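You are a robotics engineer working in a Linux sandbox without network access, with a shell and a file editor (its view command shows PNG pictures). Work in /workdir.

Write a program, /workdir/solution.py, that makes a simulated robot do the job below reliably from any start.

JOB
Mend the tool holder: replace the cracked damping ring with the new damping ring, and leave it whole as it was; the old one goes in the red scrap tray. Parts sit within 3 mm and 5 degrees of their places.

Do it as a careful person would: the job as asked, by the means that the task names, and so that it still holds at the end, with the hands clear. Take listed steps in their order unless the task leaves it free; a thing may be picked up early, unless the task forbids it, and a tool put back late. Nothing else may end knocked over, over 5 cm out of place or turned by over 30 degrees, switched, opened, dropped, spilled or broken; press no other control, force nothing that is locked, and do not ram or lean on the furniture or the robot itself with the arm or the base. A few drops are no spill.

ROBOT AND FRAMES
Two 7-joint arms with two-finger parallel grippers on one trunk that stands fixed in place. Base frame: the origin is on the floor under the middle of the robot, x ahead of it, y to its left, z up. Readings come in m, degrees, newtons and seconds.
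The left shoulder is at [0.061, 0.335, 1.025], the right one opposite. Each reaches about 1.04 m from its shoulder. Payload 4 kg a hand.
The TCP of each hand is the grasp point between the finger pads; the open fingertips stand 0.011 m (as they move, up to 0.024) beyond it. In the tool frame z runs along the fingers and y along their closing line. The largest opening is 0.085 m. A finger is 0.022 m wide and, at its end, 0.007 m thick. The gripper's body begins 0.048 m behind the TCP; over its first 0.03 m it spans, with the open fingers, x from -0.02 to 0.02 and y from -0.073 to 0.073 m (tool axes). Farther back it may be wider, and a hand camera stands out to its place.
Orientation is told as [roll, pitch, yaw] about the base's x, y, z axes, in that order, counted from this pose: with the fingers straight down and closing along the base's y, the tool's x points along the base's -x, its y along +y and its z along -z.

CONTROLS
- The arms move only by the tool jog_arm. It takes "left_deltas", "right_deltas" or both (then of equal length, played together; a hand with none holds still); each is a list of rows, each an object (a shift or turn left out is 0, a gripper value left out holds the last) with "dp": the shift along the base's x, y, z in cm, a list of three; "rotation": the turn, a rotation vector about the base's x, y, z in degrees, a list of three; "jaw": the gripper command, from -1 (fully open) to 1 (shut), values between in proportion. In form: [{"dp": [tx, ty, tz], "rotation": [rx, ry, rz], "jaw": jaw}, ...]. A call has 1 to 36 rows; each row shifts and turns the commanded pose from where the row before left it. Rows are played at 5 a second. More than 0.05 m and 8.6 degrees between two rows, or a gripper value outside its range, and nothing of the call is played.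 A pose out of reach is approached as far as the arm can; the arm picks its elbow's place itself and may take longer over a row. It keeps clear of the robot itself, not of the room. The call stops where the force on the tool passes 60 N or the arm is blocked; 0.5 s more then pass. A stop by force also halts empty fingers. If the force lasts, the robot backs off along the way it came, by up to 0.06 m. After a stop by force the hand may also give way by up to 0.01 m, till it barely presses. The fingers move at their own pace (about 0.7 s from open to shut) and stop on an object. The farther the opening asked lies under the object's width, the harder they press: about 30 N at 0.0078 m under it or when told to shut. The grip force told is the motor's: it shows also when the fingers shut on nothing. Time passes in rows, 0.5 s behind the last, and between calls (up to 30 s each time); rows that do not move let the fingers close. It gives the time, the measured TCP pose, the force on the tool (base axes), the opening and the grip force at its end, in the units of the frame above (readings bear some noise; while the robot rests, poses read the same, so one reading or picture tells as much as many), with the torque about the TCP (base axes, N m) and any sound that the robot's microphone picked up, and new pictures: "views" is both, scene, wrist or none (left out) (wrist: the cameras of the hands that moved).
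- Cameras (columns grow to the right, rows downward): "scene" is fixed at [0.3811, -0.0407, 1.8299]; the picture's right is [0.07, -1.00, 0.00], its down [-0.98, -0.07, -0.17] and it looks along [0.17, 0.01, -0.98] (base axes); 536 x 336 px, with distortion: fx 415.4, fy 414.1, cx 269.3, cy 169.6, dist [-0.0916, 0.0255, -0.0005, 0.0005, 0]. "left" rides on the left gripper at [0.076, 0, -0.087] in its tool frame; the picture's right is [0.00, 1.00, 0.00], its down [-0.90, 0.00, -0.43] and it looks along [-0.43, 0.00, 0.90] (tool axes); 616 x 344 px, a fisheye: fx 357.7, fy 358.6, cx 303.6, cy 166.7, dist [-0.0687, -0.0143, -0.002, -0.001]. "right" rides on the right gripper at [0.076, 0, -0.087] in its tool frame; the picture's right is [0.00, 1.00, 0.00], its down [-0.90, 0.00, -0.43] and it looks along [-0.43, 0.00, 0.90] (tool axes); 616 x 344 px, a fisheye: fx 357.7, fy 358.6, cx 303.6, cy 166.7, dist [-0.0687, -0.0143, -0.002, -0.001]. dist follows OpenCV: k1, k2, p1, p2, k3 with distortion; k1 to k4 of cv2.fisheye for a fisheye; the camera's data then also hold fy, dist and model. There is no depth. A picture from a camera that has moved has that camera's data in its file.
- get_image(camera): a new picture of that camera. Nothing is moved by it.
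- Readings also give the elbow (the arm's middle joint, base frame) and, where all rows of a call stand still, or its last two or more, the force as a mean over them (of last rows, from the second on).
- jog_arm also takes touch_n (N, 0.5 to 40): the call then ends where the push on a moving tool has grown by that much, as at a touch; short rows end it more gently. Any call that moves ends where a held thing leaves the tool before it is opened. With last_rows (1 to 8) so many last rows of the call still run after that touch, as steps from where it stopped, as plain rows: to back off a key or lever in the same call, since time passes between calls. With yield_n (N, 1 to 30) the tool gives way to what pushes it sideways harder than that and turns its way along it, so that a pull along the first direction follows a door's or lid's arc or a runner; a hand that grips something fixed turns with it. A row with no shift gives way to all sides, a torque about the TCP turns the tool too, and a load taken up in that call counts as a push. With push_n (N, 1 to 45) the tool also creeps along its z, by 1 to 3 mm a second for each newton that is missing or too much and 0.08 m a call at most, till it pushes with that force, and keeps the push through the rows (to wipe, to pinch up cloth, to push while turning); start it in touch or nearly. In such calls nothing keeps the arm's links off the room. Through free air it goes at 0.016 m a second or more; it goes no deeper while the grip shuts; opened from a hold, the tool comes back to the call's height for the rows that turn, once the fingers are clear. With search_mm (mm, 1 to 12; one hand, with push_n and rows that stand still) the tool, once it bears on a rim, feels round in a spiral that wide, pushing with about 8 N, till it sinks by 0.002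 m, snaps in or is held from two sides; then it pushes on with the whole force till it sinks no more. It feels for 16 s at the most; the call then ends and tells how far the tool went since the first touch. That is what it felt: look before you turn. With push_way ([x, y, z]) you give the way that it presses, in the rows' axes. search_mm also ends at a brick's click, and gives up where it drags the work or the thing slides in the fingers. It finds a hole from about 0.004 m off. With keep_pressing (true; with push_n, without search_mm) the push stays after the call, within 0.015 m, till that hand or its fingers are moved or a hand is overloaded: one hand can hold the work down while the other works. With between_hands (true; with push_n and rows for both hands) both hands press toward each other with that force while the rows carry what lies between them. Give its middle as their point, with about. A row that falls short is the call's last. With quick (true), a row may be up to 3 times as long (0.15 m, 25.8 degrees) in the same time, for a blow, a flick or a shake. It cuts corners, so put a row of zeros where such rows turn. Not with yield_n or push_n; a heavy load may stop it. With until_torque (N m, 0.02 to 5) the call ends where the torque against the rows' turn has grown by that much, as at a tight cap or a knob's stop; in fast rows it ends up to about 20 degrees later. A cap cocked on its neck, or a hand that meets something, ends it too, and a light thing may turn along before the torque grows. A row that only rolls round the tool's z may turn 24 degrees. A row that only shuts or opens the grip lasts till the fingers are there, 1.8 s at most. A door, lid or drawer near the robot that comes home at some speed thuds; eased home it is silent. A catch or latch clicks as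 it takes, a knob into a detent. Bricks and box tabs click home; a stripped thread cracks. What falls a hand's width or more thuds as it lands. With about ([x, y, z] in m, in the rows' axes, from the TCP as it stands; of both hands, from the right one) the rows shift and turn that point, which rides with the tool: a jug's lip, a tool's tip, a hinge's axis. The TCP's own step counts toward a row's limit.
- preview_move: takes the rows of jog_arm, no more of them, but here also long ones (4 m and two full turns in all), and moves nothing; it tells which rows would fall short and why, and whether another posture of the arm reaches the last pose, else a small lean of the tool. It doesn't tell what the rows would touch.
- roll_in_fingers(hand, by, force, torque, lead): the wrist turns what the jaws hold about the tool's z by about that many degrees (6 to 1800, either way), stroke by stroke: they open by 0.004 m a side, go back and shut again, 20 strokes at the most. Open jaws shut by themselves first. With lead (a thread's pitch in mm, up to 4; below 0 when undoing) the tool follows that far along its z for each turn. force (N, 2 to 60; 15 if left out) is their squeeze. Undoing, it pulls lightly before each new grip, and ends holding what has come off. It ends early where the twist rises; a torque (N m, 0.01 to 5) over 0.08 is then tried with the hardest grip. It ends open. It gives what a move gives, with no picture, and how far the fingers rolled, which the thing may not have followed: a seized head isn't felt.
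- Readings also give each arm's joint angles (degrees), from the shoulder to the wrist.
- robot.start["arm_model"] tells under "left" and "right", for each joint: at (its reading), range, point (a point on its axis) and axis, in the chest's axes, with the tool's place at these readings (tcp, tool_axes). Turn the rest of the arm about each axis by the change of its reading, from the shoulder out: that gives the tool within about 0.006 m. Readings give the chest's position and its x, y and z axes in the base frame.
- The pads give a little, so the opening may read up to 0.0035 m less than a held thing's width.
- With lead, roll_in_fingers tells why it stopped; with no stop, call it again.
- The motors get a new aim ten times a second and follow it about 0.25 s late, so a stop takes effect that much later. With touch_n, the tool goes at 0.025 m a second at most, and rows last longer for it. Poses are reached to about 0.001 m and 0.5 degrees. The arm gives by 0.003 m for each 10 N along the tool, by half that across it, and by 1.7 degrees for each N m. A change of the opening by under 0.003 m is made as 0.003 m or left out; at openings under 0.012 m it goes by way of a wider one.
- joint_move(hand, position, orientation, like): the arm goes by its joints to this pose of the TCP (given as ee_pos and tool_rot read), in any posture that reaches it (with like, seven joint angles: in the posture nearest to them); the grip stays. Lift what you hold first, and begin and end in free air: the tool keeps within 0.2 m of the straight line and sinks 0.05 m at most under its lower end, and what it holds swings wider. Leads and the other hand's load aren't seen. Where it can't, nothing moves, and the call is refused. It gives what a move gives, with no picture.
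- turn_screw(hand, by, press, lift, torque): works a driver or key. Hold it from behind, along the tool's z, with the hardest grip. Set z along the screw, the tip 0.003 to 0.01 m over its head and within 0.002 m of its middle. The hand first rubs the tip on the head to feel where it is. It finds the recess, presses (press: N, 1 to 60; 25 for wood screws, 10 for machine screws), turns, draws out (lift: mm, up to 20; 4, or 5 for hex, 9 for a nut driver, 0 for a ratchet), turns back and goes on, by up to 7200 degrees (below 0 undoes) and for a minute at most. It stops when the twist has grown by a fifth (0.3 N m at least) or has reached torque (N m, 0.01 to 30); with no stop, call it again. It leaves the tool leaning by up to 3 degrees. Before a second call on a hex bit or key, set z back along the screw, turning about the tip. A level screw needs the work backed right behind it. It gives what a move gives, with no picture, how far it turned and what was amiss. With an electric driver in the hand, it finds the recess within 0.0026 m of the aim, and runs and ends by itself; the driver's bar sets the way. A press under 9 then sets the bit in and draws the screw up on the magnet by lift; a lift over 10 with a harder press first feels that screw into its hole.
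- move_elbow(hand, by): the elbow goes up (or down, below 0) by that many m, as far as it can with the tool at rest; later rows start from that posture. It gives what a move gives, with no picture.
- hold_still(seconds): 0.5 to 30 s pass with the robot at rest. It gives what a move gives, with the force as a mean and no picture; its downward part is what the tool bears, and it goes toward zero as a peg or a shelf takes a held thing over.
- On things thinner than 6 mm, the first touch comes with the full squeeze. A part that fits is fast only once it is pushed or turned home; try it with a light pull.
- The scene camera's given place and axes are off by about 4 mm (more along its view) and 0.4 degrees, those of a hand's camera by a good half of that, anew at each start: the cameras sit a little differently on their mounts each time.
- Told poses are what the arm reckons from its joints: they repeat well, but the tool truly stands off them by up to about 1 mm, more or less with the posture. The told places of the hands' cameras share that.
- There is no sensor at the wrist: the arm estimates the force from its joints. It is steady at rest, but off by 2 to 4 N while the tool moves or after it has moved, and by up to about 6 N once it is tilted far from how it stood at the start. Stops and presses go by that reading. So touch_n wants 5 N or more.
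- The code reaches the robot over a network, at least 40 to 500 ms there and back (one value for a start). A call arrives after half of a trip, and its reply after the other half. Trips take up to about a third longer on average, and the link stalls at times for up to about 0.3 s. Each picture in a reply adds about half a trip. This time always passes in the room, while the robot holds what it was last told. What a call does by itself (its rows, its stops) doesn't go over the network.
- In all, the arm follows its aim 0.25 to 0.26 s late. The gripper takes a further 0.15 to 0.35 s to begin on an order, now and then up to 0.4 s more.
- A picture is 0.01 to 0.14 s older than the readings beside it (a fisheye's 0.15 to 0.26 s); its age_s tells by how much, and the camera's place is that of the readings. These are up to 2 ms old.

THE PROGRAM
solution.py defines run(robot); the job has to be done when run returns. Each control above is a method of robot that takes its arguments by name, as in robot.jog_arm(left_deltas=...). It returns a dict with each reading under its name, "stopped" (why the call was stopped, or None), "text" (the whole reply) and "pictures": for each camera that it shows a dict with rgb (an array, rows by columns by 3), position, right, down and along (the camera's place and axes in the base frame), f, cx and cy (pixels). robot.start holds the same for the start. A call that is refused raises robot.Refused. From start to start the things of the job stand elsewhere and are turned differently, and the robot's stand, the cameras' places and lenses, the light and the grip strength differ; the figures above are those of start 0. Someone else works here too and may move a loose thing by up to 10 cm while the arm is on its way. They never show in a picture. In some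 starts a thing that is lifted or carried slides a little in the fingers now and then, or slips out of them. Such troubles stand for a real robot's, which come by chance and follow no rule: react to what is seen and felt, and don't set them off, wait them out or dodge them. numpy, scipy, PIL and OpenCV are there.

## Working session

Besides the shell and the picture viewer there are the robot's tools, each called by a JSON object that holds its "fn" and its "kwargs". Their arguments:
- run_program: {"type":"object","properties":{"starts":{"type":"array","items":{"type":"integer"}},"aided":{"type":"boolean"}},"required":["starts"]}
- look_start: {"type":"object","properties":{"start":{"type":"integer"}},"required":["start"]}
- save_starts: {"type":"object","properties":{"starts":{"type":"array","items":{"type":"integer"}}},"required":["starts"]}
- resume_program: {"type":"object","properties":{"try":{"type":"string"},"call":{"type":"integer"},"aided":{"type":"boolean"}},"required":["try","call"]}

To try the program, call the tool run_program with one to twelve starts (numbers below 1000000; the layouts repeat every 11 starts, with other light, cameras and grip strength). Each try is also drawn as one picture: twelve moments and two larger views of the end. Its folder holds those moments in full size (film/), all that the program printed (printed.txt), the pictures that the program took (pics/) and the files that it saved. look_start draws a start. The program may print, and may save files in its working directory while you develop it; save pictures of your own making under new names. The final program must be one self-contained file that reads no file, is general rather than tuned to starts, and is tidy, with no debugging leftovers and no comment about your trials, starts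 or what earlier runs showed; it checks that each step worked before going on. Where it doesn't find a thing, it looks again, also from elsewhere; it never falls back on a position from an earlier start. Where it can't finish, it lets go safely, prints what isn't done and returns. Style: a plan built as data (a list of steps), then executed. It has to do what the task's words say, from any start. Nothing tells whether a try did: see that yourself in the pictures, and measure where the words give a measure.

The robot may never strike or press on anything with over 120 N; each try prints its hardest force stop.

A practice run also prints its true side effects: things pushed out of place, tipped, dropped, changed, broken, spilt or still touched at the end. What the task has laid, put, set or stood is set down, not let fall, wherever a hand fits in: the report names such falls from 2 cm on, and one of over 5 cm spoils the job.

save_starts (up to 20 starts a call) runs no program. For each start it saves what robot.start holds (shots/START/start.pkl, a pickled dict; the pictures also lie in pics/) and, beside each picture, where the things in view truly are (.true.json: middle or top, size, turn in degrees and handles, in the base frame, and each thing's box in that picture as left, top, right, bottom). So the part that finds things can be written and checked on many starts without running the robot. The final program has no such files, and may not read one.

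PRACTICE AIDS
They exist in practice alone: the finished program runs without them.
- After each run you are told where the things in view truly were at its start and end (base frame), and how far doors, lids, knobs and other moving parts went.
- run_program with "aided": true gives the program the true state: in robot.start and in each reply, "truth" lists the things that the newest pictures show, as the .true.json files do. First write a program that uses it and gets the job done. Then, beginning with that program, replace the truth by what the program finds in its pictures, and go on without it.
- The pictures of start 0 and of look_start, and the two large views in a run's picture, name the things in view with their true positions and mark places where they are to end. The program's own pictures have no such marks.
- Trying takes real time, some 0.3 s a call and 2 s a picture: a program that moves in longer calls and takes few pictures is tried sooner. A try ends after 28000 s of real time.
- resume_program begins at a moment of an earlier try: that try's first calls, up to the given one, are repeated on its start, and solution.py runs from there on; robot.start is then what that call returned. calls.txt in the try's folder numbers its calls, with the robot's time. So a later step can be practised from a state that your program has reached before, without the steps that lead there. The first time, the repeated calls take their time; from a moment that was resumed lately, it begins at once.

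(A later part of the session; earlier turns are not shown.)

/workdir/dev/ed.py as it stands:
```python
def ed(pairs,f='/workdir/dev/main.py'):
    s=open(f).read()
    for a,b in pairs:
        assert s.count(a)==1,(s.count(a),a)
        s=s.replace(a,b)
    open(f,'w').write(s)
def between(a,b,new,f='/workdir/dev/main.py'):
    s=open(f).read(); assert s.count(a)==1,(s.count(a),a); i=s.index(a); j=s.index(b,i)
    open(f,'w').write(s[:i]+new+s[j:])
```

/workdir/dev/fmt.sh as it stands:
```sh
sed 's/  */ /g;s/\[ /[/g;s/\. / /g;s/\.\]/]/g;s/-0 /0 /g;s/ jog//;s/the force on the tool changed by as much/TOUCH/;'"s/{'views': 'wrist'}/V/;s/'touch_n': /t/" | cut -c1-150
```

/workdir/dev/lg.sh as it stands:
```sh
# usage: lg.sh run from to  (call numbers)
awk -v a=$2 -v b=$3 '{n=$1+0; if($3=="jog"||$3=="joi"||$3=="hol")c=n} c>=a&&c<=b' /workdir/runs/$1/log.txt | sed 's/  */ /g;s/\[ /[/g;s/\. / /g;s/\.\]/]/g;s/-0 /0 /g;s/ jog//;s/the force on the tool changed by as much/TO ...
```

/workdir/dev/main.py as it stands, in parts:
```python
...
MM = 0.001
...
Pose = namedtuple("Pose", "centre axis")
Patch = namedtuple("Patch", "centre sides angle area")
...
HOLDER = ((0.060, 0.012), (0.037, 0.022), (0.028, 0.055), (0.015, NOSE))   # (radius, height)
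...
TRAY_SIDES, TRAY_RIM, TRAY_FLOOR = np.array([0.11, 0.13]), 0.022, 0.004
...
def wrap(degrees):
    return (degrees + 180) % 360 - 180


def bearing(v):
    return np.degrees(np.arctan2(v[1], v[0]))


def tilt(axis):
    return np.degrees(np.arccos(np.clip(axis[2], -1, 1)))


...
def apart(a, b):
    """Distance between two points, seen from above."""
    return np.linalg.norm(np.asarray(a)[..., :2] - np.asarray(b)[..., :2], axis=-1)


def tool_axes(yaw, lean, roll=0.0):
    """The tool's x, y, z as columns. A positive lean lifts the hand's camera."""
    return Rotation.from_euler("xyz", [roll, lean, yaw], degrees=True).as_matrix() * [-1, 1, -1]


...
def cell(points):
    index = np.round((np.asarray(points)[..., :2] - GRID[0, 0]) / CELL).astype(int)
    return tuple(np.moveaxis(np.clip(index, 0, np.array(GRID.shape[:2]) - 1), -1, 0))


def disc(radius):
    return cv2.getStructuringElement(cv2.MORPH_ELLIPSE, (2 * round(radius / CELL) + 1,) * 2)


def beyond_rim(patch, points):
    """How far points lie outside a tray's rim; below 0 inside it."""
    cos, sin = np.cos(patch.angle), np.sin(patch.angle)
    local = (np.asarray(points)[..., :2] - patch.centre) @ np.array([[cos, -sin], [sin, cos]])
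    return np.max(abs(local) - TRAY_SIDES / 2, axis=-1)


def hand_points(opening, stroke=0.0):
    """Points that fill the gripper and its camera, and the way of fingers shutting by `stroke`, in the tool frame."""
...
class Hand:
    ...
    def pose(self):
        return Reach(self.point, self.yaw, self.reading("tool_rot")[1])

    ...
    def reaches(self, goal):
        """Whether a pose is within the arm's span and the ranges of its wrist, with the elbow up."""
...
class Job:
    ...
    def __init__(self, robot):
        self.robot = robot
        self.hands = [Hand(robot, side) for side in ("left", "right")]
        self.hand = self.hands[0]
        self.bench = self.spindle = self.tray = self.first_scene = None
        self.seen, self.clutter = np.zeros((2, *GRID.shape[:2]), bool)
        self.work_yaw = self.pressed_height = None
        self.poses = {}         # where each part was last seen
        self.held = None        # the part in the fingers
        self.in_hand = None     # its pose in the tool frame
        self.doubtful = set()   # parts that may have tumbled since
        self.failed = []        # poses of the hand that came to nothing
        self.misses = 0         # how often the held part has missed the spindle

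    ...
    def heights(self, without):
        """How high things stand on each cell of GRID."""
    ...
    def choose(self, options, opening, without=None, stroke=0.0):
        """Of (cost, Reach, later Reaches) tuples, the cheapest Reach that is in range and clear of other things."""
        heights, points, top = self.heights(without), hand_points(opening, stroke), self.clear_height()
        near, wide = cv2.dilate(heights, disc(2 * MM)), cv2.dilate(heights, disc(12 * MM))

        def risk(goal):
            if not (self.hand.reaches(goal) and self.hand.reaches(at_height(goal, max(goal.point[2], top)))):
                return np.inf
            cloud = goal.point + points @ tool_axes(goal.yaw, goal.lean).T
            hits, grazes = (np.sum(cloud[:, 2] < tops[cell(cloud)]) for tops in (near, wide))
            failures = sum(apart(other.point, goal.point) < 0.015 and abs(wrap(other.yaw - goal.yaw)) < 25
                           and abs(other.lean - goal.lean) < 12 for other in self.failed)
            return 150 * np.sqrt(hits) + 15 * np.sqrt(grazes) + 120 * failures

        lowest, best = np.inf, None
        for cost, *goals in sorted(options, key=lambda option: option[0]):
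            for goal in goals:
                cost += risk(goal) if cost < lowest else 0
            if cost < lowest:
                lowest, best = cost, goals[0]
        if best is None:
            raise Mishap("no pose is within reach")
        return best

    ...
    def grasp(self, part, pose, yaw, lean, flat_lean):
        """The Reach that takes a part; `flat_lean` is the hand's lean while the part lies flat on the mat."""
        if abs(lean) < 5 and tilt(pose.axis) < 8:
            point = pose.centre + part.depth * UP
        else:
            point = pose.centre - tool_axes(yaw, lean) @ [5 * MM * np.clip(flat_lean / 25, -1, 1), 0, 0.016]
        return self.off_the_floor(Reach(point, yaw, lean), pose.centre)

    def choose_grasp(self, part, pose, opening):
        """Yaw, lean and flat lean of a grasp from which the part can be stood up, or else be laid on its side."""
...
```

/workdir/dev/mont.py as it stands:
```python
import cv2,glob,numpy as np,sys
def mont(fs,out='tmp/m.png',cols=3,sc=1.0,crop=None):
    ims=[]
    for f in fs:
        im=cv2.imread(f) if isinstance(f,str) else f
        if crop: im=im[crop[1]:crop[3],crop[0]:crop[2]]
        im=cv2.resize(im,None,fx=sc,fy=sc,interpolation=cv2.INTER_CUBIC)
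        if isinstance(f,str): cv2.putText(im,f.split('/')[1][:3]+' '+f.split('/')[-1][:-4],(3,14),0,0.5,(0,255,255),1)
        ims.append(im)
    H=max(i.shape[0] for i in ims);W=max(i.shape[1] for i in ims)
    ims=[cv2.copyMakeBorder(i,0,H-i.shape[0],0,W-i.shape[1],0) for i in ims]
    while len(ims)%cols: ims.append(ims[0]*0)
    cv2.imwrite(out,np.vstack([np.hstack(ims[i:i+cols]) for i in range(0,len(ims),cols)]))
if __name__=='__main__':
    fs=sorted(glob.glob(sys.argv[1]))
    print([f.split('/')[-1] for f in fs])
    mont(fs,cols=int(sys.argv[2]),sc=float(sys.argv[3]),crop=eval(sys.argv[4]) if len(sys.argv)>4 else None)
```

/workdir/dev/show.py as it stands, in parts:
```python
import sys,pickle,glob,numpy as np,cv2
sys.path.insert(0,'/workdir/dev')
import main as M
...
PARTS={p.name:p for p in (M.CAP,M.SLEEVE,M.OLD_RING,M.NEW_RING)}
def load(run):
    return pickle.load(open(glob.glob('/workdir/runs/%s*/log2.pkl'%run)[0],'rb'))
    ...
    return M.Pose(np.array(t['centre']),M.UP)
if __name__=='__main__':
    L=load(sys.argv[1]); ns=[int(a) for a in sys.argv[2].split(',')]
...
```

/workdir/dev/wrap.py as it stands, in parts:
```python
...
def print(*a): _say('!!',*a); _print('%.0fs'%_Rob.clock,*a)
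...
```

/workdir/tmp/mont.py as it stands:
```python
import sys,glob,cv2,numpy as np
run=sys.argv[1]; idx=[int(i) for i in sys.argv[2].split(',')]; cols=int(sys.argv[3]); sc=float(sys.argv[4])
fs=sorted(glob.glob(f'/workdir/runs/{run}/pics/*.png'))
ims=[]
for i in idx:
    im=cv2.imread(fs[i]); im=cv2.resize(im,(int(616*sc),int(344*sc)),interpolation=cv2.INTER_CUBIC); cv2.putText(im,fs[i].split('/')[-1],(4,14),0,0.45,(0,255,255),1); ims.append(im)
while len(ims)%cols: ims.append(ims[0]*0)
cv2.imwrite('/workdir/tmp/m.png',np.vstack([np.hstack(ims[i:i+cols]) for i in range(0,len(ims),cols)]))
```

```bash
cd /workdir && cp dev/main_v044.py solution.py; for s in 2003 2004; do echo "#### $s"; awk '/FAULT/{f=1} f' runs/048_start$s/log.txt | sh dev/fmt.sh | grep -E "T crack|T red|==|!!|INSP|REC|t[0-9]+}|left the|push" | cut -c1-115 | sed -n 1,42p; done
```

```text
#### 2003
!! FAULT cracked ring [490.4 66.9] -1
 T cracked damping ring [0.496, 0.063, 0.873] yaw -57.0 tilt 56
!! the cracked ring slipped out; trying again
 INSPECT cracked ring [495.3 61.8 872.7] tilt 55 dir -90 ERR [-0.7 -1.2 -0.3] ttilt 56
== take cracked ring
 REC cracked ring [2.74] [495.3 61.7 875.2] tilt 55 dir -90 ERR [-0.7 -1.3 2.2] ttilt 56
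 89 188.3 [495.9 58.4 919.2] [0 30 -85] F [-2 -1 1] w 64.5 gf 0.0 {t9} TOUCH 
!! the fingers met something; trying again
 INSPECT cracked ring [495.5 61.8 872.9] tilt 55 dir -90 ERR [-0.5 -1.2 -0.1] ttilt 56
== take cracked ring
 REC cracked ring [2.54] [495.2 61.8 875.9] tilt 56 dir -91 ERR [-0.8 -1.2 2.9] ttilt 56
104 224.8 [495.8 59.2 911.8] [0 25 -90] F [-1 -1 0] w 64.5 gf 0.0 {t9} TOUCH 
!! the fingers met something; trying again
 INSPECT cracked ring [495.5 61.9 873 ] tilt 55 dir -90 ERR [-0.5 -1.1 0 ] ttilt 56
== take cracked ring
 REC cracked ring [3.41] [495.6 61.4 873 ] tilt 53 dir -90 ERR [-0.4 -1.6 0 ] ttilt 56
119 263.1 [496.3 59.8 888.8] [0 -25 90] F [-1 0 1] w 64.5 gf 0.0 {t9} 
 T cracked damping ring [0.496, 0.064, 0.881] yaw -65.0 tilt 54
 T cracked damping ring [0.495, 0.064, 0.885] yaw -65.0 tilt 54
 T cracked damping ring [0.496, 0.063, 1.012] yaw -65.0 tilt 54
 T cracked damping ring [0.511, 0.064, 1.018] yaw 50.0 tilt 32
 T cracked damping ring [0.51, 0.063, 0.892] yaw 50.0 tilt 32
!! FAULT cracked ring [510.4 62.9] 7
 T cracked damping ring [0.511, 0.057, 0.869] yaw 25.0 tilt 39
!! the cracked ring slipped out; trying again
 INSPECT cracked ring [510.7 56.7 868.4] tilt 39 dir -87 ERR [-0.3 -0.3 -0.6] ttilt 39
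== take cracked ring
 REC cracked ring [2.65] [510.9 57.2 870.8] tilt 40 dir -89 ERR [-0.1 0.2 1.8] ttilt 39
144 316.2 [513.4 60.8 883.4] [0 0 -130] F [0 1 1] w 67.1 gf 0.2 {t9} 
 T cracked damping ring [0.487, 0.046, 0.874] yaw 23.0 tilt 90
 T red scrap tray [0.44, 0.093, 0.861] yaw -66.0 tilt 0
 T cracked damping ring [0.495, 0.027, 0.878] yaw -29.0 tilt 128
 T red scrap tray [0.442, 0.085, 0.87] yaw -64.0 tilt 1
 T cracked damping ring [0.492, 0.061, 0.857] yaw -8.0 tilt 0
 T red scrap tray [0.441, 0.057, 0.997] yaw -40.0 tilt 4
 T red scrap tray [0.438, 0.054, 0.87] yaw -40.0 tilt 6
!! the cracked ring slipped out; trying again
!! Stopped: the cracked ring is nowhere to be seen Not done: put the cracked ring in the scrap tray; fit the new ri
#### 2004
!! FAULT cracked ring [448.3 -358.8] 3
 T cracked damping ring [0.446, -0.36, 0.871] yaw 179.0 tilt 50
!! the cracked ring slipped out; trying again
 INSPECT cracked ring [447 -360.1 872.5] tilt 48 dir -136 ERR [1 -0.1 1.5] ttilt 49
== take cracked ring
 REC cracked ring [3.12] [447 -359.7 874.3] tilt 49 dir -135 ERR [1 0.3 3.3] ttilt 49
 88 194.6 [443.7 -363.4 888.9] [-1 30 -136] F [-2 2 2] w 67.3 gf 0.1 {t9} 
 T cracked damping ring [0.447, -0.361, 0.871] yaw -179.0 tilt 45
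 T cracked damping ring [0.447, -0.36, 0.881] yaw -179.0 tilt 45
 T cracked damping ring [0.447, -0.36, 1.009] yaw -179.0 tilt 45
 T cracked damping ring [0.43, -0.351, 1.009] yaw 99.0 tilt 15
 T cracked damping ring [0.431, -0.351, 0.886] yaw 99.0 tilt 15
!! FAULT cracked ring [432.4 -352.1] 14
 T cracked damping ring [0.432, -0.353, 0.869] yaw 107.0 tilt 37
!! the cracked ring slipped out; trying again
 INSPECT cracked ring [432.6 -352.3 869.8] tilt 37 dir -134 ERR [0.6 -0.3 0.8] ttilt 37
== take cracked ring
 REC cracked ring [2.76] [432.7 -350.7 872.2] tilt 38 dir -134 ERR [0.7 1.3 3.2] ttilt 37
112 252.3 [433.2 -347.1 885.2] [0 0 -92] F [0 3 -1] w 64.8 gf 0.0 {t9} 
 T cracked damping ring [0.437, -0.365, 0.874] yaw 105.0 tilt 90
 T red scrap tray [0.491, -0.331, 0.861] yaw -161.0 tilt 0
 T cracked damping ring [0.436, -0.366, 0.882] yaw 102.0 tilt 90
 T red scrap tray [0.491, -0.331, 0.87] yaw -162.0 tilt 6
 T cracked damping ring [0.436, -0.366, 0.884] yaw 100.0 tilt 90
 T red scrap tray [0.491, -0.331, 0.872] yaw -162.0 tilt 7
 T cracked damping ring [0.431, -0.369, 1.011] yaw 88.0 tilt 89
 T red scrap tray [0.492, -0.352, 1.0] yaw 178.0 tilt 10
 T cracked damping ring [0.449, -0.367, 1.008] yaw 13.0 tilt 89
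 T red scrap tray [0.481, -0.422, 0.997] yaw 103.0 tilt 11
 T cracked damping ring [0.466, -0.363, 0.932] yaw 11.0 tilt 92
 T red scrap tray [0.477, -0.424, 0.914] yaw 104.0 tilt 65
!! FAULT cracked ring [462.8 -362.8] 1
 T cracked damping ring [0.381, -0.296, 0.874] yaw 141.0 tilt 90
 T red scrap tray [0.485, -0.427, 0.913] yaw 133.0 tilt 63
 T cracked damping ring [0.192, -0.104, 0.375] yaw 134.0 tilt 89
 T cracked damping ring [0.103, 0.033, 0.158] yaw 50.0 tilt 33
 T red scrap tray [0.475, -0.431, 0.915] yaw 123.0 tilt 69
!! the cracked ring slipped out; trying again
!! Stopped: the cracked ring is nowhere to be seen Not done: put the cracked ring in the scrap tray; fit the new ri
```

```bash
cd /workdir && cat > dev/tgrasp.py <<'E'
import sys; sys.path.insert(0,'/workdir/dev')
from show import *
import matplotlib
E
cat > dev/tgrasp.py <<'E'
import sys; sys.path.insert(0,'/workdir/dev')
from show import *
def job(e):
    class R: start=e['r']; Refused=Exception
    j=M.Job(R); s=e['state']; j.hand=j.hands[e['side']=='right']
    j.bench,j.spindle,j.tray,j.work_yaw=s['bench'],s['spindle'],M.Patch(*s['tray']),s['work_yaw']
    j.poses={PARTS[k]:M.Pose(*v) for k,v in s['poses'].items()}
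    return j
def report(j,part,pose,angles):
    op=2*part.radius+0.018
    goal=j.grasp(part,pose,*angles)
    h=j.heights(part); near,wide=cv2.dilate(h,M.disc(0.002)),cv2.dilate(h,M.disc(0.012))
    pts=M.hand_points(op,op-max(part.grip,0.028)); cloud=goal.point+pts@M.tool_axes(goal.yaw,goal.lean).T
    hit=cloud[:,2]<near[M.cell(cloud)]
    return 'pt %s hits %d (fingers %d) grazes %d reach %s'%(np.round(goal.point*1000),hit.sum(),(hit&(pts[:,2]>-0.011)).sum(),(cloud[:,2]<wide[M.cell(cloud)]).sum(),j.hand.reaches(goal))
if __name__=='__main__':
    L=load(sys.argv[1]); e=[e for e in L if e['n']==int(sys.argv[2])][-1]
    j=job(e); part=PARTS[e['part']]; pose=j.poses[part]
    print(pose,j.tray,M.beyond_rim(j.tray,pose.centre))
    a=j.choose_grasp(part,pose,2*part.radius+0.018); print(a,report(j,part,pose,a))
    b=M.bearing(pose.axis); t=M.tilt(pose.axis)
    for lean in (0,10,20,30):
        for a in ((b,lean,lean-t),(b+180,-lean,t-lean)): print(np.round(a),report(j,part,pose,a))
E
grep -n " V \|'views'" runs/048_start2004/log.txt | awk '{print $1,$2}' | tail -32 | head -12 | tr '\n' ' '; python3 dev/tgrasp.py 048_start2004 110; python3 dev/tgrasp.py 048_start2003 142; python3 dev/tgrasp.py 048_start2003 87;  sh dev/lg.sh 048_start2004 112 116 | grep -v " T "; sh dev/lg.sh 048_start2003 144 148 | grep -v " T "
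```

```text
40: 32 51: 40 55: 42 67: 50 71: 52 82: 59 86: 61 110: 76 113: 78 115: 80 119: 82 125: 86 Pose(centre=array([ 0.43258242, -0.35226901,  0.86977647]), axis=array([-0.41581487, -0.43366683,  0.7993942 ])) Patch(centre=array([ 0.48625007, -0.30750003]), sides=array([0.11136933, 0.13258252]), angle=np.float64(0.7853981633974483), area=0.012803126005082932) 0.014605209674331134
(np.float64(-133.79609957830976), 20, np.float64(-16.92770881017138)) pt [ 431. -354.  886.] hits 13 (fingers 12) grazes 57 reach True
[-134.    0.  -37.] pt [ 436. -349.  886.] hits 24 (fingers 24) grazes 73 reach True
[46.  0. 37.] pt [ 436. -349.  886.] hits 24 (fingers 24) grazes 73 reach True
[-134.   10.  -27.] pt [ 434. -351.  886.] hits 13 (fingers 12) grazes 61 reach True
[ 46. -10.  27.] pt [ 434. -351.  886.] hits 13 (fingers 12) grazes 61 reach True
[-134.   20.  -17.] pt [ 431. -354.  886.] hits 13 (fingers 12) grazes 57 reach True
[ 46. -20.  17.] pt [ 431. -354.  886.] hits 13 (fingers 12) grazes 57 reach True
[-134.   30.   -7.] pt [ 428. -357.  884.] hits 15 (fingers 8) grazes 63 reach True
[ 46. -30.   7.] pt [ 428. -357.  884.] hits 15 (fingers 8) grazes 63 reach True
Pose(centre=array([0.51065834, 0.05672831, 0.86841963]), axis=array([ 0.0292084 , -0.62815352,  0.77754101])) Patch(centre=array([0.45999998, 0.125     ]), sides=array([0.11000001, 0.12999997]), angle=np.float64(1.5707963267948966), area=0.012440622561424863) 0.013271694332509666
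(np.float64(290.3008231431427), 0, np.float64(-37.6222771999404)) pt [509.  61. 884.] hits 16 (fingers 16) grazes 88 reach True
[-87.   0. -39.] pt [510.  62. 884.] hits 39 (fingers 39) grazes 127 reach True
[93.  0. 39.] pt [510.  62. 884.] hits 59 (fingers 39) grazes 173 reach True
[-87.  10. -29.] pt [511.  59. 885.] hits 41 (fingers 39) grazes 132 reach True
[ 93. -10.  29.] pt [511.  59. 885.] hits 75 (fingers 39) grazes 194 reach True
[-87.  20. -19.] pt [511.  55. 885.] hits 36 (fingers 32) grazes 134 reach True
[ 93. -20.  19.] pt [511.  55. 885.] hits 61 (fingers 32) grazes 188 reach True
[-87.  30.  -9.] pt [511.  50. 883.] hits 42 (fingers 29) grazes 159 reach True
[ 93. -30.   9.] pt [511.  50. 883.] hits 46 (fingers 29) grazes 180 reach True
Pose(centre=array([0.49529318, 0.06178234, 0.87274996]), axis=array([-0.00630432, -0.81503027,  0.57938409])) Patch(centre=array([0.45999998, 0.125     ]), sides=array([0.11000001, 0.12999997]), angle=np.float64(1.5707963267948966), area=0.012387497290223815) 0.008217659851185548
(np.float64(275.3008231431427), 30, np.float64(-24.4564593798015)) pt [496.  58. 889.] hits 7 (fingers 4) grazes 64 reach True
[-90.   0. -55.] pt [495.  67. 889.] hits 12 (fingers 12) grazes 51 reach True
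[90.  0. 55.] pt [495.  67. 889.] hits 15 (fingers 12) grazes 63 reach True
[-90.  10. -45.] pt [495.  64. 889.] hits 13 (fingers 12) grazes 56 reach True
[ 90. -10.  45.] pt [495.  64. 889.] hits 17 (fingers 12) grazes 81 reach True
[-90.  20. -35.] pt [495.  61. 889.] hits 11 (fingers 10) grazes 48 reach True
[ 90. -20.  35.] pt [495.  61. 889.] hits 18 (fingers 10) grazes 76 reach True
[-90.  30. -25.] pt [495.  58. 889.] hits 9 (fingers 3) grazes 70 reach True
[ 90. -30.  25.] pt [495.  58. 889.] hits 11 (fingers 3) grazes 84 reach True
112 252.3 [433.2 -347.1 885.2] [0 0 -92] F [0 3 -1] w 64.8 gf 0.0 {t9} 
113 258.0 [435 -345.9 886.6] [0 0 -91] F [3 4 -1] w 20.1 gf 26.3 
114 259.5 [435.3 -345.8 886.6] [0 0 -91] F [4 4 -2] w 20.1 gf 25.6 
115 261.0 [435.1 -344.7 896.1] [0 0 -91] F [6 6 -7] w 19.2 gf 25.5 
116 261.9 [435.1 -344.9 898.3] [0 0 -91] F [6 6 -7] w 19.2 gf 25.9 
144 316.2 [513.4 60.8 883.4] [0 0 -130] F [0 1 1] w 67.1 gf 0.2 {t9} 
145 317.8 [512.4 66.4 885.1] [0 0 -130] F [-1 9 0] w 12.3 gf 37.3 
146 319.2 [512 66.5 885.1] [0 0 -130] F [-1 9 1] w 12.3 gf 37.3 
147 320.7 [514.3 61.6 895.7] [0 0 -130] F [-1 2 -2] w 12.1 gf 35.8 
148 323.1 [514.1 61.3 1025.6] [0 0 -130] F [0 0 -3] w 2.9 gf 32.3 
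```

```bash
cd /workdir && cat > dev/tlean.py <<'E'
import sys; sys.path.insert(0,'/workdir/dev')
from tgrasp import *
def true_gap(j,part,goal):
    op=2*part.radius+0.018
    pad=op/2; xs=np.linspace(-.011,.011,12); ys=np.linspace(max(part.grip,0.028)/2,pad+.007,14); zs=np.linspace(-.01,.0225,14)
    P=np.array([(x,s*y,z) for x in xs for y in ys for z in zs for s in(-1,1)])
    A=M.tool_axes(goal.yaw,goal.lean); c=goal.point+P@A.T
    rim=M.beyond_rim(j.tray,c); dh=np.maximum(abs(rim+0.0015)-0.0015,0); dz=np.maximum(c[:,2]-j.bench-0.022,0)
    g1=np.hypot(dh,dz).min()
    c=goal.point+M.hand_points(op)@A.T; r=M.apart(c,j.spindle)
    g2=min(np.hypot(np.maximum(r-R,0),np.maximum(c[:,2]-j.bench-H,0)).min() for R,H in M.HOLDER[1:])
    return g1*1000,g2*1000
g=np.random.default_rng(1)
for run in ('048_start2003','048_start2004','048_start2001'):
    L=load(run); e=[e for e in L if e.get('part')=='cracked ring' and 'state' in e][1]; j=job(e)
    j.poses={k:v for k,v in j.poses.items() if k in (M.CAP,M.SLEEVE)}
    c,s=np.cos(j.tray.angle),np.sin(j.tray.angle); R=np.array([[c,-s],[s,c]])
    for part in (M.OLD_RING,M.NEW_RING):
        out=[]
        while len(out)<50:
            k=g.integers(2); sg=g.choice([-1,1]); io=g.choice([-1,1]); th=np.radians(g.uniform(25 if io<0 else 30,65)); h0=0.004*(io<0)
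            d=(0.022-h0)/np.tan(th)-0.024*np.cos(th)+0.0065*np.sin(th); z=h0+0.024*np.sin(th)+0.0065*np.cos(th)
            loc=g.uniform(-1,1,2)*(M.TRAY_SIDES/2-0.028*(io<0)); loc[k]=sg*(M.TRAY_SIDES[k]/2+io*d-0.003*(io<0)); n=np.zeros(2); n[k]=sg*io
            pose=M.Pose(np.array([*(j.tray.centre+R@loc),j.bench+z]),np.array([*(R@n)*np.sin(th),np.cos(th)]))
            if any(M.apart(p.centre,pose.centre)<0.05 for q,p in j.poses.items() if q is not part): continue
            j.poses[part]=pose
            try:
                a=j.choose_grasp(part,pose,2*part.radius+0.018); gap=true_gap(j,part,j.grasp(part,pose,*a))
            except M.Mishap: a=(0,0,0);gap=(-1,-1)
            out.append(gap)
            if min(gap)<1 and len(sys.argv)>1: print('  ',part.name,'io',io,'tilt %.0f'%np.degrees(th),'dist %.0f'%(M.apart(pose.centre,j.spindle)*1000),'dyaw %.0f'%M.wrap(a[0]-M.bearing(pose.axis)),np.round(a[1:]),np.round(gap,1))
            del j.poses[part]
        out=np.array(out); print(run,part.name,'rim<1mm %d, <2.5mm %d; holder<1mm %d, <4mm %d'%((out[:,0]<1).sum(),(out[:,0]<2.5).sum(),(out[:,1]<1).sum(),(out[:,1]<4).sum()))
E
time python3 dev/tlean.py; cat > tmp/e.py <<'E'
import sys; sys.path.insert(0,'/workdir/dev')
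from ed import *
ed([("@ [5 * MM * np.clip(flat_lean / 25, -1, 1), 0, 0.016]","@ [-5 * MM * np.clip(flat_lean / 25, -1, 1), 0, 0.016]")])
E
python3 tmp/e.py; python3 dev/tlean.py v | cut -c1-100 | tail -50
```

```text
048_start2003 cracked ring rim<1mm 46, <2.5mm 48; holder<1mm 5, <4mm 5
048_start2003 new ring rim<1mm 41, <2.5mm 47; holder<1mm 6, <4mm 6
048_start2004 cracked ring rim<1mm 44, <2.5mm 50; holder<1mm 5, <4mm 6
048_start2004 new ring rim<1mm 43, <2.5mm 44; holder<1mm 2, <4mm 6
048_start2001 cracked ring rim<1mm 48, <2.5mm 49; holder<1mm 9, <4mm 11
048_start2001 new ring rim<1mm 43, <2.5mm 45; holder<1mm 1, <4mm 3
   cracked ring io 1 tilt 56 dist 68 dyaw 0 [  0. -56.] [0.9 3.5]
   cracked ring io -1 tilt 53 dist 157 dyaw -180 [ 0. 53.] [ 0.  65.6]
   cracked ring io -1 tilt 49 dist 159 dyaw -180 [-25.  24.] [ 0.  45.8]
   cracked ring io -1 tilt 27 dist 150 dyaw -180 [25. 52.] [ 0.  71.7]
   cracked ring io -1 tilt 37 dist 127 dyaw 0 [ 25. -12.] [ 0.  37.4]
   cracked ring io -1 tilt 47 dist 188 dyaw -180 [-30.  17.] [ 0.2 39.1]
   cracked ring io -1 tilt 48 dist 171 dyaw -180 [-25.  23.] [ 0.1 55.6]
   cracked ring io -1 tilt 53 dist 180 dyaw -180 [ 0. 53.] [ 0.  66.3]
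   cracked ring io -1 tilt 48 dist 181 dyaw -180 [-25.  23.] [ 0. 65.]
   cracked ring io 1 tilt 58 dist 173 dyaw 2 [ 45. -13.] [  0.  101.5]
   cracked ring io 1 tilt 40 dist 67 dyaw 0 [  0. -40.] [6.1 0.4]
   cracked ring io -1 tilt 38 dist 128 dyaw 0 [ 25. -13.] [ 0.  38.6]
   cracked ring io -1 tilt 62 dist 111 dyaw -13 [  0. -62.] [ 0.  19.1]
   cracked ring io -1 tilt 58 dist 138 dyaw 0 [  0. -58.] [ 0. 48.]
   cracked ring io 1 tilt 53 dist 154 dyaw 0 [45. -8.] [ 0.3 87.3]
048_start2001 cracked ring rim<1mm 36, <2.5mm 37; holder<1mm 4, <4mm 10
   new ring io 1 tilt 45 dist 194 dyaw 0 [ 35. -10.] [  0.  120.2]
   new ring io 1 tilt 63 dist 99 dyaw 167 [-5. 57.] [0.  8.5]
   new ring io -1 tilt 40 dist 106 dyaw 0 [35. -5.] [ 0.2 40.2]
   new ring io -1 tilt 51 dist 128 dyaw 0 [ 25. -26.] [ 0.  38.5]
   new ring io 1 tilt 61 dist 223 dyaw 0 [ 25. -36.] [  0.  160.3]
   new ring io -1 tilt 65 dist 140 dyaw 0 [  5. -60.] [ 0.4 49.9]
   new ring io 1 tilt 52 dist 194 dyaw 0 [ 35. -17.] [  0.  145.5]
   new ring io -1 tilt 41 dist 178 dyaw -180 [-20.  21.] [ 0.  65.7]
   new ring io 1 tilt 64 dist 190 dyaw 0 [ 30. -34.] [  0.  145.5]
   new ring io -1 tilt 56 dist 107 dyaw 0 [  0. -56.] [ 0.  17.2]
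   new ring io -1 tilt 34 dist 113 dyaw 0 [  0. -34.] [ 0.  22.9]
   new ring io 1 tilt 47 dist 187 dyaw 2 [ 35. -12.] [  0.  113.2]
   new ring io 1 tilt 49 dist 191 dyaw 2 [ 35. -14.] [  0.  117.1]
   new ring io -1 tilt 59 dist 153 dyaw -180 [ 0. 59.] [ 0. 61.]
   new ring io -1 tilt 31 dist 145 dyaw -180 [ 0. 31.] [ 0.  52.8]
   new ring io -1 tilt 56 dist 139 dyaw 0 [  0. -56.] [ 0.  49.6]
   new ring io -1 tilt 53 dist 185 dyaw -180 [ 0. 53.] [ 0.  89.4]
   new ring io -1 tilt 47 dist 113 dyaw 0 [ 30. -17.] [ 0.  44.6]
   new ring io -1 tilt 40 dist 104 dyaw 17 [  0. -39.] [0.  8.9]
   new ring io -1 tilt 39 dist 93 dyaw 0 [35. -4.] [ 0.3 36.9]
   new ring io -1 tilt 39 dist 111 dyaw 0 [35. -4.] [ 0.4 43.1]
   new ring io -1 tilt 54 dist 150 dyaw 0 [  0. -54.] [ 0.  58.1]
   new ring io 1 tilt 65 dist 146 dyaw -180 [15. 80.] [ 0.6 49.6]
   new ring io -1 tilt 63 dist 143 dyaw 17 [  0. -62.] [ 0.  48.1]
   new ring io 1 tilt 57 dist 130 dyaw -180 [-30.  27.] [ 0.  13.5]
   new ring io 1 tilt 62 dist 203 dyaw 0 [ 25. -37.] [  0.  144.6]
   new ring io 1 tilt 53 dist 197 dyaw 0 [ 35. -18.] [  0.  145.6]
   new ring io -1 tilt 52 dist 113 dyaw 32 [ -5. -53.] [0.  1.9]
   new ring io -1 tilt 64 dist 179 dyaw -180 [-5. 59.] [ 0.  57.8]
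   new ring io -1 tilt 46 dist 155 dyaw -180 [-20.  26.] [ 0.  45.4]
   new ring io -1 tilt 51 dist 156 dyaw -180 [-15.  36.] [ 0.  49.6]
   new ring io -1 tilt 54 dist 184 dyaw -180 [ 0. 54.] [ 0.  71.5]
   new ring io -1 tilt 30 dist 115 dyaw -118 [-20.  -5.] [0.  0.6]
048_start2001 new ring rim<1mm 33, <2.5mm 39; holder<1mm 1, <4mm 4
real	0m45.938s
user	0m43.400s
sys	0m2.680s
```

```bash
cd /workdir && cat > tmp/e.py <<'E'
import sys; sys.path.insert(0,'/workdir/dev')
from ed import *
ed([("""            point = pose.centre - tool_axes(yaw, lean) @ [-5 * MM * np.clip(flat_lean / 25, -1, 1), 0, 0.016]
""","""            aim = pose.centre + max(0.0095 - part.half, 0) * pose.axis      # keeps the tips off what it rests on
            point = aim + tool_axes(yaw, lean) @ [5 * MM * np.clip(flat_lean / 25, -1, 1), 0, -0.016]
""")])
E
python3 tmp/e.py; python3 dev/tlean.py v | cut -c1-100 | tail -50
```

```text
   new ring io -1 tilt 62 dist 146 dyaw 0 [  5. -57.] [ 0.  56.4]
   new ring io -1 tilt 63 dist 180 dyaw 0 [  5. -58.] [ 0.  95.5]
   new ring io 1 tilt 64 dist 70 dyaw 0 [  5. -59.] [2.2 0.4]
   new ring io -1 tilt 29 dist 179 dyaw -180 [ 0. 29.] [ 0.  82.2]
   new ring io -1 tilt 40 dist 182 dyaw -180 [-35.   5.] [ 0.7 59.3]
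   new ring io 1 tilt 31 dist 56 dyaw 0 [  0. -31.] [15.4  0.4]
   new ring io -1 tilt 34 dist 175 dyaw 0 [25. -9.] [ 0.  48.1]
   new ring io -1 tilt 39 dist 154 dyaw -2 [ 25. -14.] [ 0. 64.]
   new ring io -1 tilt 27 dist 178 dyaw -167 [ 0. 26.] [ 0.  76.3]
   new ring io -1 tilt 34 dist 155 dyaw -2 [25. -9.] [ 0.  65.1]
048_start2004 new ring rim<1mm 19, <2.5mm 33; holder<1mm 2, <4mm 3
   cracked ring io -1 tilt 48 dist 190 dyaw -180 [ 0. 48.] [ 0.  92.1]
   cracked ring io 1 tilt 58 dist 152 dyaw 0 [ 30. -28.] [ 1.  90.5]
   cracked ring io 1 tilt 58 dist 206 dyaw 0 [ 25. -33.] [  0.9 134.5]
   cracked ring io -1 tilt 55 dist 122 dyaw 0 [  0. -55.] [ 0.9 31.8]
   cracked ring io -1 tilt 34 dist 155 dyaw 0 [25. -9.] [ 0.  62.5]
   cracked ring io -1 tilt 49 dist 179 dyaw -180 [ 0. 49.] [ 0.8 63.4]
   cracked ring io -1 tilt 47 dist 180 dyaw -180 [ 0. 47.] [ 0.  84.5]
   cracked ring io 1 tilt 63 dist 79 dyaw -180 [-5. 58.] [2.2 0. ]
   cracked ring io -1 tilt 52 dist 180 dyaw -180 [ 0. 52.] [ 0.8 63.9]
   cracked ring io -1 tilt 37 dist 143 dyaw -43 [-10. -39.] [ 0.  47.4]
   cracked ring io -1 tilt 39 dist 115 dyaw 0 [ 20. -19.] [ 0.  25.3]
   cracked ring io -1 tilt 64 dist 143 dyaw 0 [ 10. -54.] [ 0.  52.9]
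   cracked ring io -1 tilt 58 dist 154 dyaw 0 [  0. -58.] [ 0.9 62.5]
   cracked ring io -1 tilt 53 dist 157 dyaw -180 [ 0. 53.] [ 0.4 64.3]
   cracked ring io -1 tilt 49 dist 159 dyaw -180 [ 0. 49.] [ 0.  66.5]
   cracked ring io -1 tilt 27 dist 150 dyaw -180 [ 0. 27.] [ 0.  58.4]
   cracked ring io 1 tilt 31 dist 56 dyaw 17 [  0. -30.] [5.4 0.6]
   cracked ring io -1 tilt 53 dist 180 dyaw -180 [ 0. 53.] [ 0.8 63.9]
   cracked ring io -1 tilt 48 dist 181 dyaw -180 [ 0. 48.] [ 0.  85.4]
   cracked ring io 1 tilt 58 dist 173 dyaw 0 [ 30. -28.] [  1. 106.]
   cracked ring io -1 tilt 62 dist 111 dyaw 0 [  5. -57.] [ 0.  20.5]
048_start2001 cracked ring rim<1mm 19, <2.5mm 34; holder<1mm 2, <4mm 9
   new ring io -1 tilt 41 dist 178 dyaw -180 [ 0. 41.] [ 0.  82.3]
   new ring io -1 tilt 56 dist 107 dyaw 0 [  0. -56.] [ 0.7 17.2]
   new ring io -1 tilt 34 dist 113 dyaw 0 [25. -9.] [ 0. 24.]
   new ring io -1 tilt 59 dist 153 dyaw -180 [ 0. 59.] [ 1.  59.4]
   new ring io -1 tilt 31 dist 145 dyaw -180 [ 0. 31.] [ 0. 52.]
   new ring io -1 tilt 56 dist 139 dyaw 0 [  0. -56.] [ 1.  49.6]
   new ring io -1 tilt 53 dist 185 dyaw -180 [ 0. 53.] [ 0.4 88.5]
   new ring io -1 tilt 47 dist 113 dyaw 0 [  0. -47.] [ 0. 31.]
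   new ring io -1 tilt 40 dist 104 dyaw 0 [ 15. -25.] [ 0.  13.5]
   new ring io -1 tilt 54 dist 150 dyaw 0 [  0. -54.] [ 0.5 59.2]
   new ring io -1 tilt 63 dist 143 dyaw 0 [  5. -58.] [ 0.  52.7]
   new ring io -1 tilt 52 dist 113 dyaw 0 [  0. -52.] [ 0.3 31.5]
   new ring io -1 tilt 64 dist 179 dyaw -180 [-10.  54.] [ 0.  46.1]
   new ring io -1 tilt 46 dist 155 dyaw -180 [ 0. 46.] [ 0.  62.1]
   new ring io -1 tilt 51 dist 156 dyaw -180 [ 0. 51.] [ 0.2 62.8]
   new ring io -1 tilt 30 dist 115 dyaw -118 [ 0. 15.] [ 0.  27.6]
048_start2001 new ring rim<1mm 16, <2.5mm 34; holder<1mm 0, <4mm 2
```

```bash
cd /workdir && python3 - <<'E'
s=open('dev/tlean.py').read()
s=s.replace("    g1=np.hypot(dh,dz).min()\n","""    g1=np.hypot(dh,dz).min()
    low=c[:,2]<j.bench+0.020
    if low.any() and g1<0.001: g1=-max(min(rim[low].max()+0.003,-rim[low].min()),0)
""")
s=s.replace("if min(gap)<1 and","if (gap[0]<-2 or gap[1]<0.3) and").replace("'rim<1mm %d, <2.5mm %d;","'rim overlap>5mm %d, >2mm %d;").replace("(out[:,0]<1).sum(),(out[:,0]<2.5).sum()","(out[:,0]<-5).sum(),(out[:,0]<-2).sum()")
s=s.replace("'dyaw %.0f'","'side %.0f'%((M.TRAY_SIDES[1-k]/2-abs(loc[1-k]))*1000),'dyaw %.0f'")
open('dev/tlean.py','w').write(s)
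E
python3 dev/tlean.py | cut -c1-100; cat > tmp/e.py <<'E'
import sys; sys.path.insert(0,'/workdir/dev')
from ed import *
ed([("""        near, wide = cv2.dilate(heights, disc(2 * MM)), cv2.dilate(heights, disc(12 * MM))
""","""        zones = [(cv2.dilate(heights, disc(margin * MM)), price) for margin, price in ((0, 200), (2, 120), (12, 15))]
"""),
("""            hits, grazes = (np.sum(cloud[:, 2] < tops[cell(cloud)]) for tops in (near, wide))
""","""            crowding = sum(price * np.sqrt(np.sum(cloud[:, 2] < tops[cell(cloud)])) for tops, price in zones)
"""),
("return 150 * np.sqrt(hits) + 15 * np.sqrt(grazes) + 120 * failures","return crowding + 120 * failures")])
E
python3 tmp/e.py; python3 dev/tlean.py v | cut -c1-100 | tail -50
```

```text
048_start2003 cracked ring rim overlap>5mm 2, >2mm 3; holder<1mm 0, <4mm 4
048_start2003 new ring rim overlap>5mm 6, >2mm 7; holder<1mm 1, <4mm 3
048_start2004 cracked ring rim overlap>5mm 2, >2mm 4; holder<1mm 0, <4mm 3
048_start2004 new ring rim overlap>5mm 7, >2mm 7; holder<1mm 2, <4mm 3
048_start2001 cracked ring rim overlap>5mm 2, >2mm 3; holder<1mm 2, <4mm 9
048_start2001 new ring rim overlap>5mm 3, >2mm 4; holder<1mm 0, <4mm 2
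   cracked ring io 1 tilt 37 dist 64 side 8 dyaw -25 [  0. -35.] [-6.7  2.1]
   cracked ring io -1 tilt 35 dist 157 side 32 dyaw -180 [15. 50.] [-11.   78.9]
   cracked ring io -1 tilt 37 dist 185 side 40 dyaw -180 [15. 52.] [ -2.5 103.2]
   cracked ring io -1 tilt 35 dist 130 side 31 dyaw -175 [15. 50.] [-12.4  28.5]
048_start2003 cracked ring rim overlap>5mm 3, >2mm 4; holder<1mm 0, <4mm 4
   new ring io -1 tilt 36 dist 165 side 44 dyaw -130 [15. 40.] [-22.2  65.3]
   new ring io 1 tilt 35 dist 62 side 3 dyaw -25 [  5. -28.] [-5.8  0. ]
   new ring io -1 tilt 26 dist 182 side 37 dyaw -180 [ 0. 26.] [-5.6 83.6]
   new ring io -1 tilt 39 dist 153 side 35 dyaw -40 [-10. -42.] [-19.5  57.5]
   new ring io -1 tilt 32 dist 163 side 43 dyaw -130 [25. 46.] [-19.4  61.7]
   new ring io -1 tilt 31 dist 192 side 29 dyaw -180 [15. 46.] [-14.1 106.3]
   new ring io -1 tilt 37 dist 161 side 37 dyaw 140 [10. 40.] [-18.9  64.4]
   new ring io -1 tilt 36 dist 198 side 32 dyaw 0 [40.  4.] [-11.1  33.3]
048_start2003 new ring rim overlap>5mm 8, >2mm 8; holder<1mm 1, <4mm 3
   cracked ring io -1 tilt 26 dist 153 side 37 dyaw -92 [-45. -44.] [-20.7  77.8]
   cracked ring io -1 tilt 28 dist 99 side 35 dyaw -180 [15. 43.] [-8.3 10.1]
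   cracked ring io -1 tilt 33 dist 96 side 40 dyaw 178 [-25.   8.] [-3.6 42.2]
   cracked ring io -1 tilt 36 dist 193 side 40 dyaw 0 [ 15. -21.] [-2.9 77.6]
048_start2004 cracked ring rim overlap>5mm 2, >2mm 4; holder<1mm 0, <4mm 3
   new ring io -1 tilt 40 dist 120 side 44 dyaw 43 [ -5. -36.] [-22.   35.9]
   new ring io -1 tilt 28 dist 184 side 35 dyaw 178 [ 0. 28.] [-8.2 87. ]
   new ring io -1 tilt 29 dist 171 side 36 dyaw 0 [40. 11.] [-6.9  6.5]
   new ring io -1 tilt 40 dist 182 side 44 dyaw -137 [ 5. 36.] [-22.   83.8]
   new ring io -1 tilt 34 dist 175 side 37 dyaw 0 [40.  6.] [-5.7  9.3]
   new ring io -1 tilt 39 dist 154 side 32 dyaw 0 [-10. -49.] [-11.1  60. ]
   new ring io -1 tilt 27 dist 178 side 41 dyaw -180 [-35.  -8.] [-2.5 57.2]
   new ring io -1 tilt 34 dist 155 side 30 dyaw 0 [40.  6.] [-12.6  66.7]
048_start2004 new ring rim overlap>5mm 7, >2mm 8; holder<1mm 3, <4mm 4
   cracked ring io -1 tilt 34 dist 155 side 29 dyaw -43 [25. -1.] [-17.7  82.2]
   cracked ring io 1 tilt 63 dist 79 side 2 dyaw -178 [-5. 58.] [0. 0.]
   cracked ring io -1 tilt 37 dist 143 side 41 dyaw -43 [-10. -39.] [-20.4  47.4]
   cracked ring io -1 tilt 39 dist 115 side 41 dyaw -43 [ 15. -15.] [-17.4  44.8]
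   cracked ring io -1 tilt 27 dist 150 side 41 dyaw -178 [35. 62.] [-2.6 70.8]
048_start2001 cracked ring rim overlap>5mm 3, >2mm 4; holder<1mm 2, <4mm 9
   new ring io -1 tilt 34 dist 113 side 39 dyaw 47 [-20. -45.] [-20.1  37.8]
   new ring io -1 tilt 31 dist 145 side 30 dyaw 122 [25. 43.] [-21.7  79.9]
   new ring io -1 tilt 40 dist 104 side 29 dyaw 32 [ -5. -41.] [-16.7  21.5]
   new ring io -1 tilt 30 dist 115 side 41 dyaw -58 [-15. -32.] [-21.   14.5]
048_start2001 new ring rim overlap>5mm 4, >2mm 4; holder<1mm 0, <4mm 2
```

```bash
cd /workdir && ls dev && wc -l dev/main.py dev/main_v044.py && cmp solution.py dev/main_v044.py; diff dev/main_v044.py dev/main.py
```

```text
aided1.py
aided2.py
aided3.py
base.py
base2.py
calcap.py
calmat.py
cam.py
data.py
ed.py
emap.py
ends.py
ev.sh
evalrec.py
extremes.py
f1.py
f2.py
f3.py
f4.py
f5.py
fmt.sh
geo.py
herr.py
lg.sh
main.py
main_c4.py
main_ctx5.py
main_fallback032.py
main_v044.py
margins.py
mk.sh
mont.py
res.sh
show.py
st2.py
sum.sh
t1.py
t2.py
t3.py
tclutter.py
tcol.py
tcol2.py
tg.py
tgrasp.py
theld.py
tlean.py
tsurvey.py
tsurvey2.py
viewres.py
vis.py
wrap.py
x1.py
x2.py
x3.py
zerr.py
  1150 dev/main.py
  1145 dev/main_v044.py
  2295 total
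64c64,65
< TRIES = 16
---
> TRIES = 20
> PUSHES = 5                      # on a part that hangs on the spindle, before it is taken as it hangs
140,141c141,142
< def hand_points(opening):
<     """Points that fill the gripper and its camera, in the tool frame."""
---
> def hand_points(opening, stroke=0.0):
>     """Points that fill the gripper and its camera, and the way of fingers shutting by `stroke`, in the tool frame."""
143c144
<     boxes = [((-11, 11), (pad, pad + 8), (-10, 21), 6), ((-13, 13), (pad, pad + 24), (-45, -12), 12),
---
>     boxes = [((-11, 11), (pad - stroke / 2 / MM, pad + 8), (-10, 21), 6), ((-13, 13), (pad, pad + 24), (-45, -12), 12),
726c727
<     def choose(self, options, opening, without=None):
---
>     def choose(self, options, opening, without=None, stroke=0.0):
728,729c729,730
<         heights, points, top = self.heights(without), hand_points(opening), self.clear_height()
<         near, wide = cv2.dilate(heights, disc(2 * MM)), cv2.dilate(heights, disc(12 * MM))
---
>         heights, points, top = self.heights(without), hand_points(opening, stroke), self.clear_height()
>         zones = [(cv2.dilate(heights, disc(margin * MM)), price) for margin, price in ((0, 200), (2, 120), (12, 15))]
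735c736
<             hits, grazes = (np.sum(cloud[:, 2] < tops[cell(cloud)]) for tops in (near, wide))
---
>             crowding = sum(price * np.sqrt(np.sum(cloud[:, 2] < tops[cell(cloud)])) for tops, price in zones)
738c739
<             return 150 * np.sqrt(hits) + 15 * np.sqrt(grazes) + 120 * failures
---
>             return crowding + 120 * failures
832c833,834
<             point = pose.centre - tool_axes(yaw, lean) @ [5 * MM * np.clip(flat_lean / 25, -1, 1), 0, 0.016]
---
>             aim = pose.centre + max(0.0095 - part.half, 0) * pose.axis      # keeps the tips off what it rests on
>             point = aim + tool_axes(yaw, lean) @ [5 * MM * np.clip(flat_lean / 25, -1, 1), 0, -0.016]
857c859
<         goal = self.choose(options, opening, part)
---
>         goal = self.choose(options, opening, part, 0 if self.threaded(pose) else opening - max(part.grip, 0.028))
1034a1037
>         pushes = 0
1042c1045,1046
<                     if hangs and (part.tint or part is SLEEVE and tilt(pose.axis) < 8):
---
>                     if hangs and pushes < PUSHES and (part.tint or part is SLEEVE and tilt(pose.axis) < 8):
>                         pushes += 1
1044a1049
>                     pushes = 0
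```

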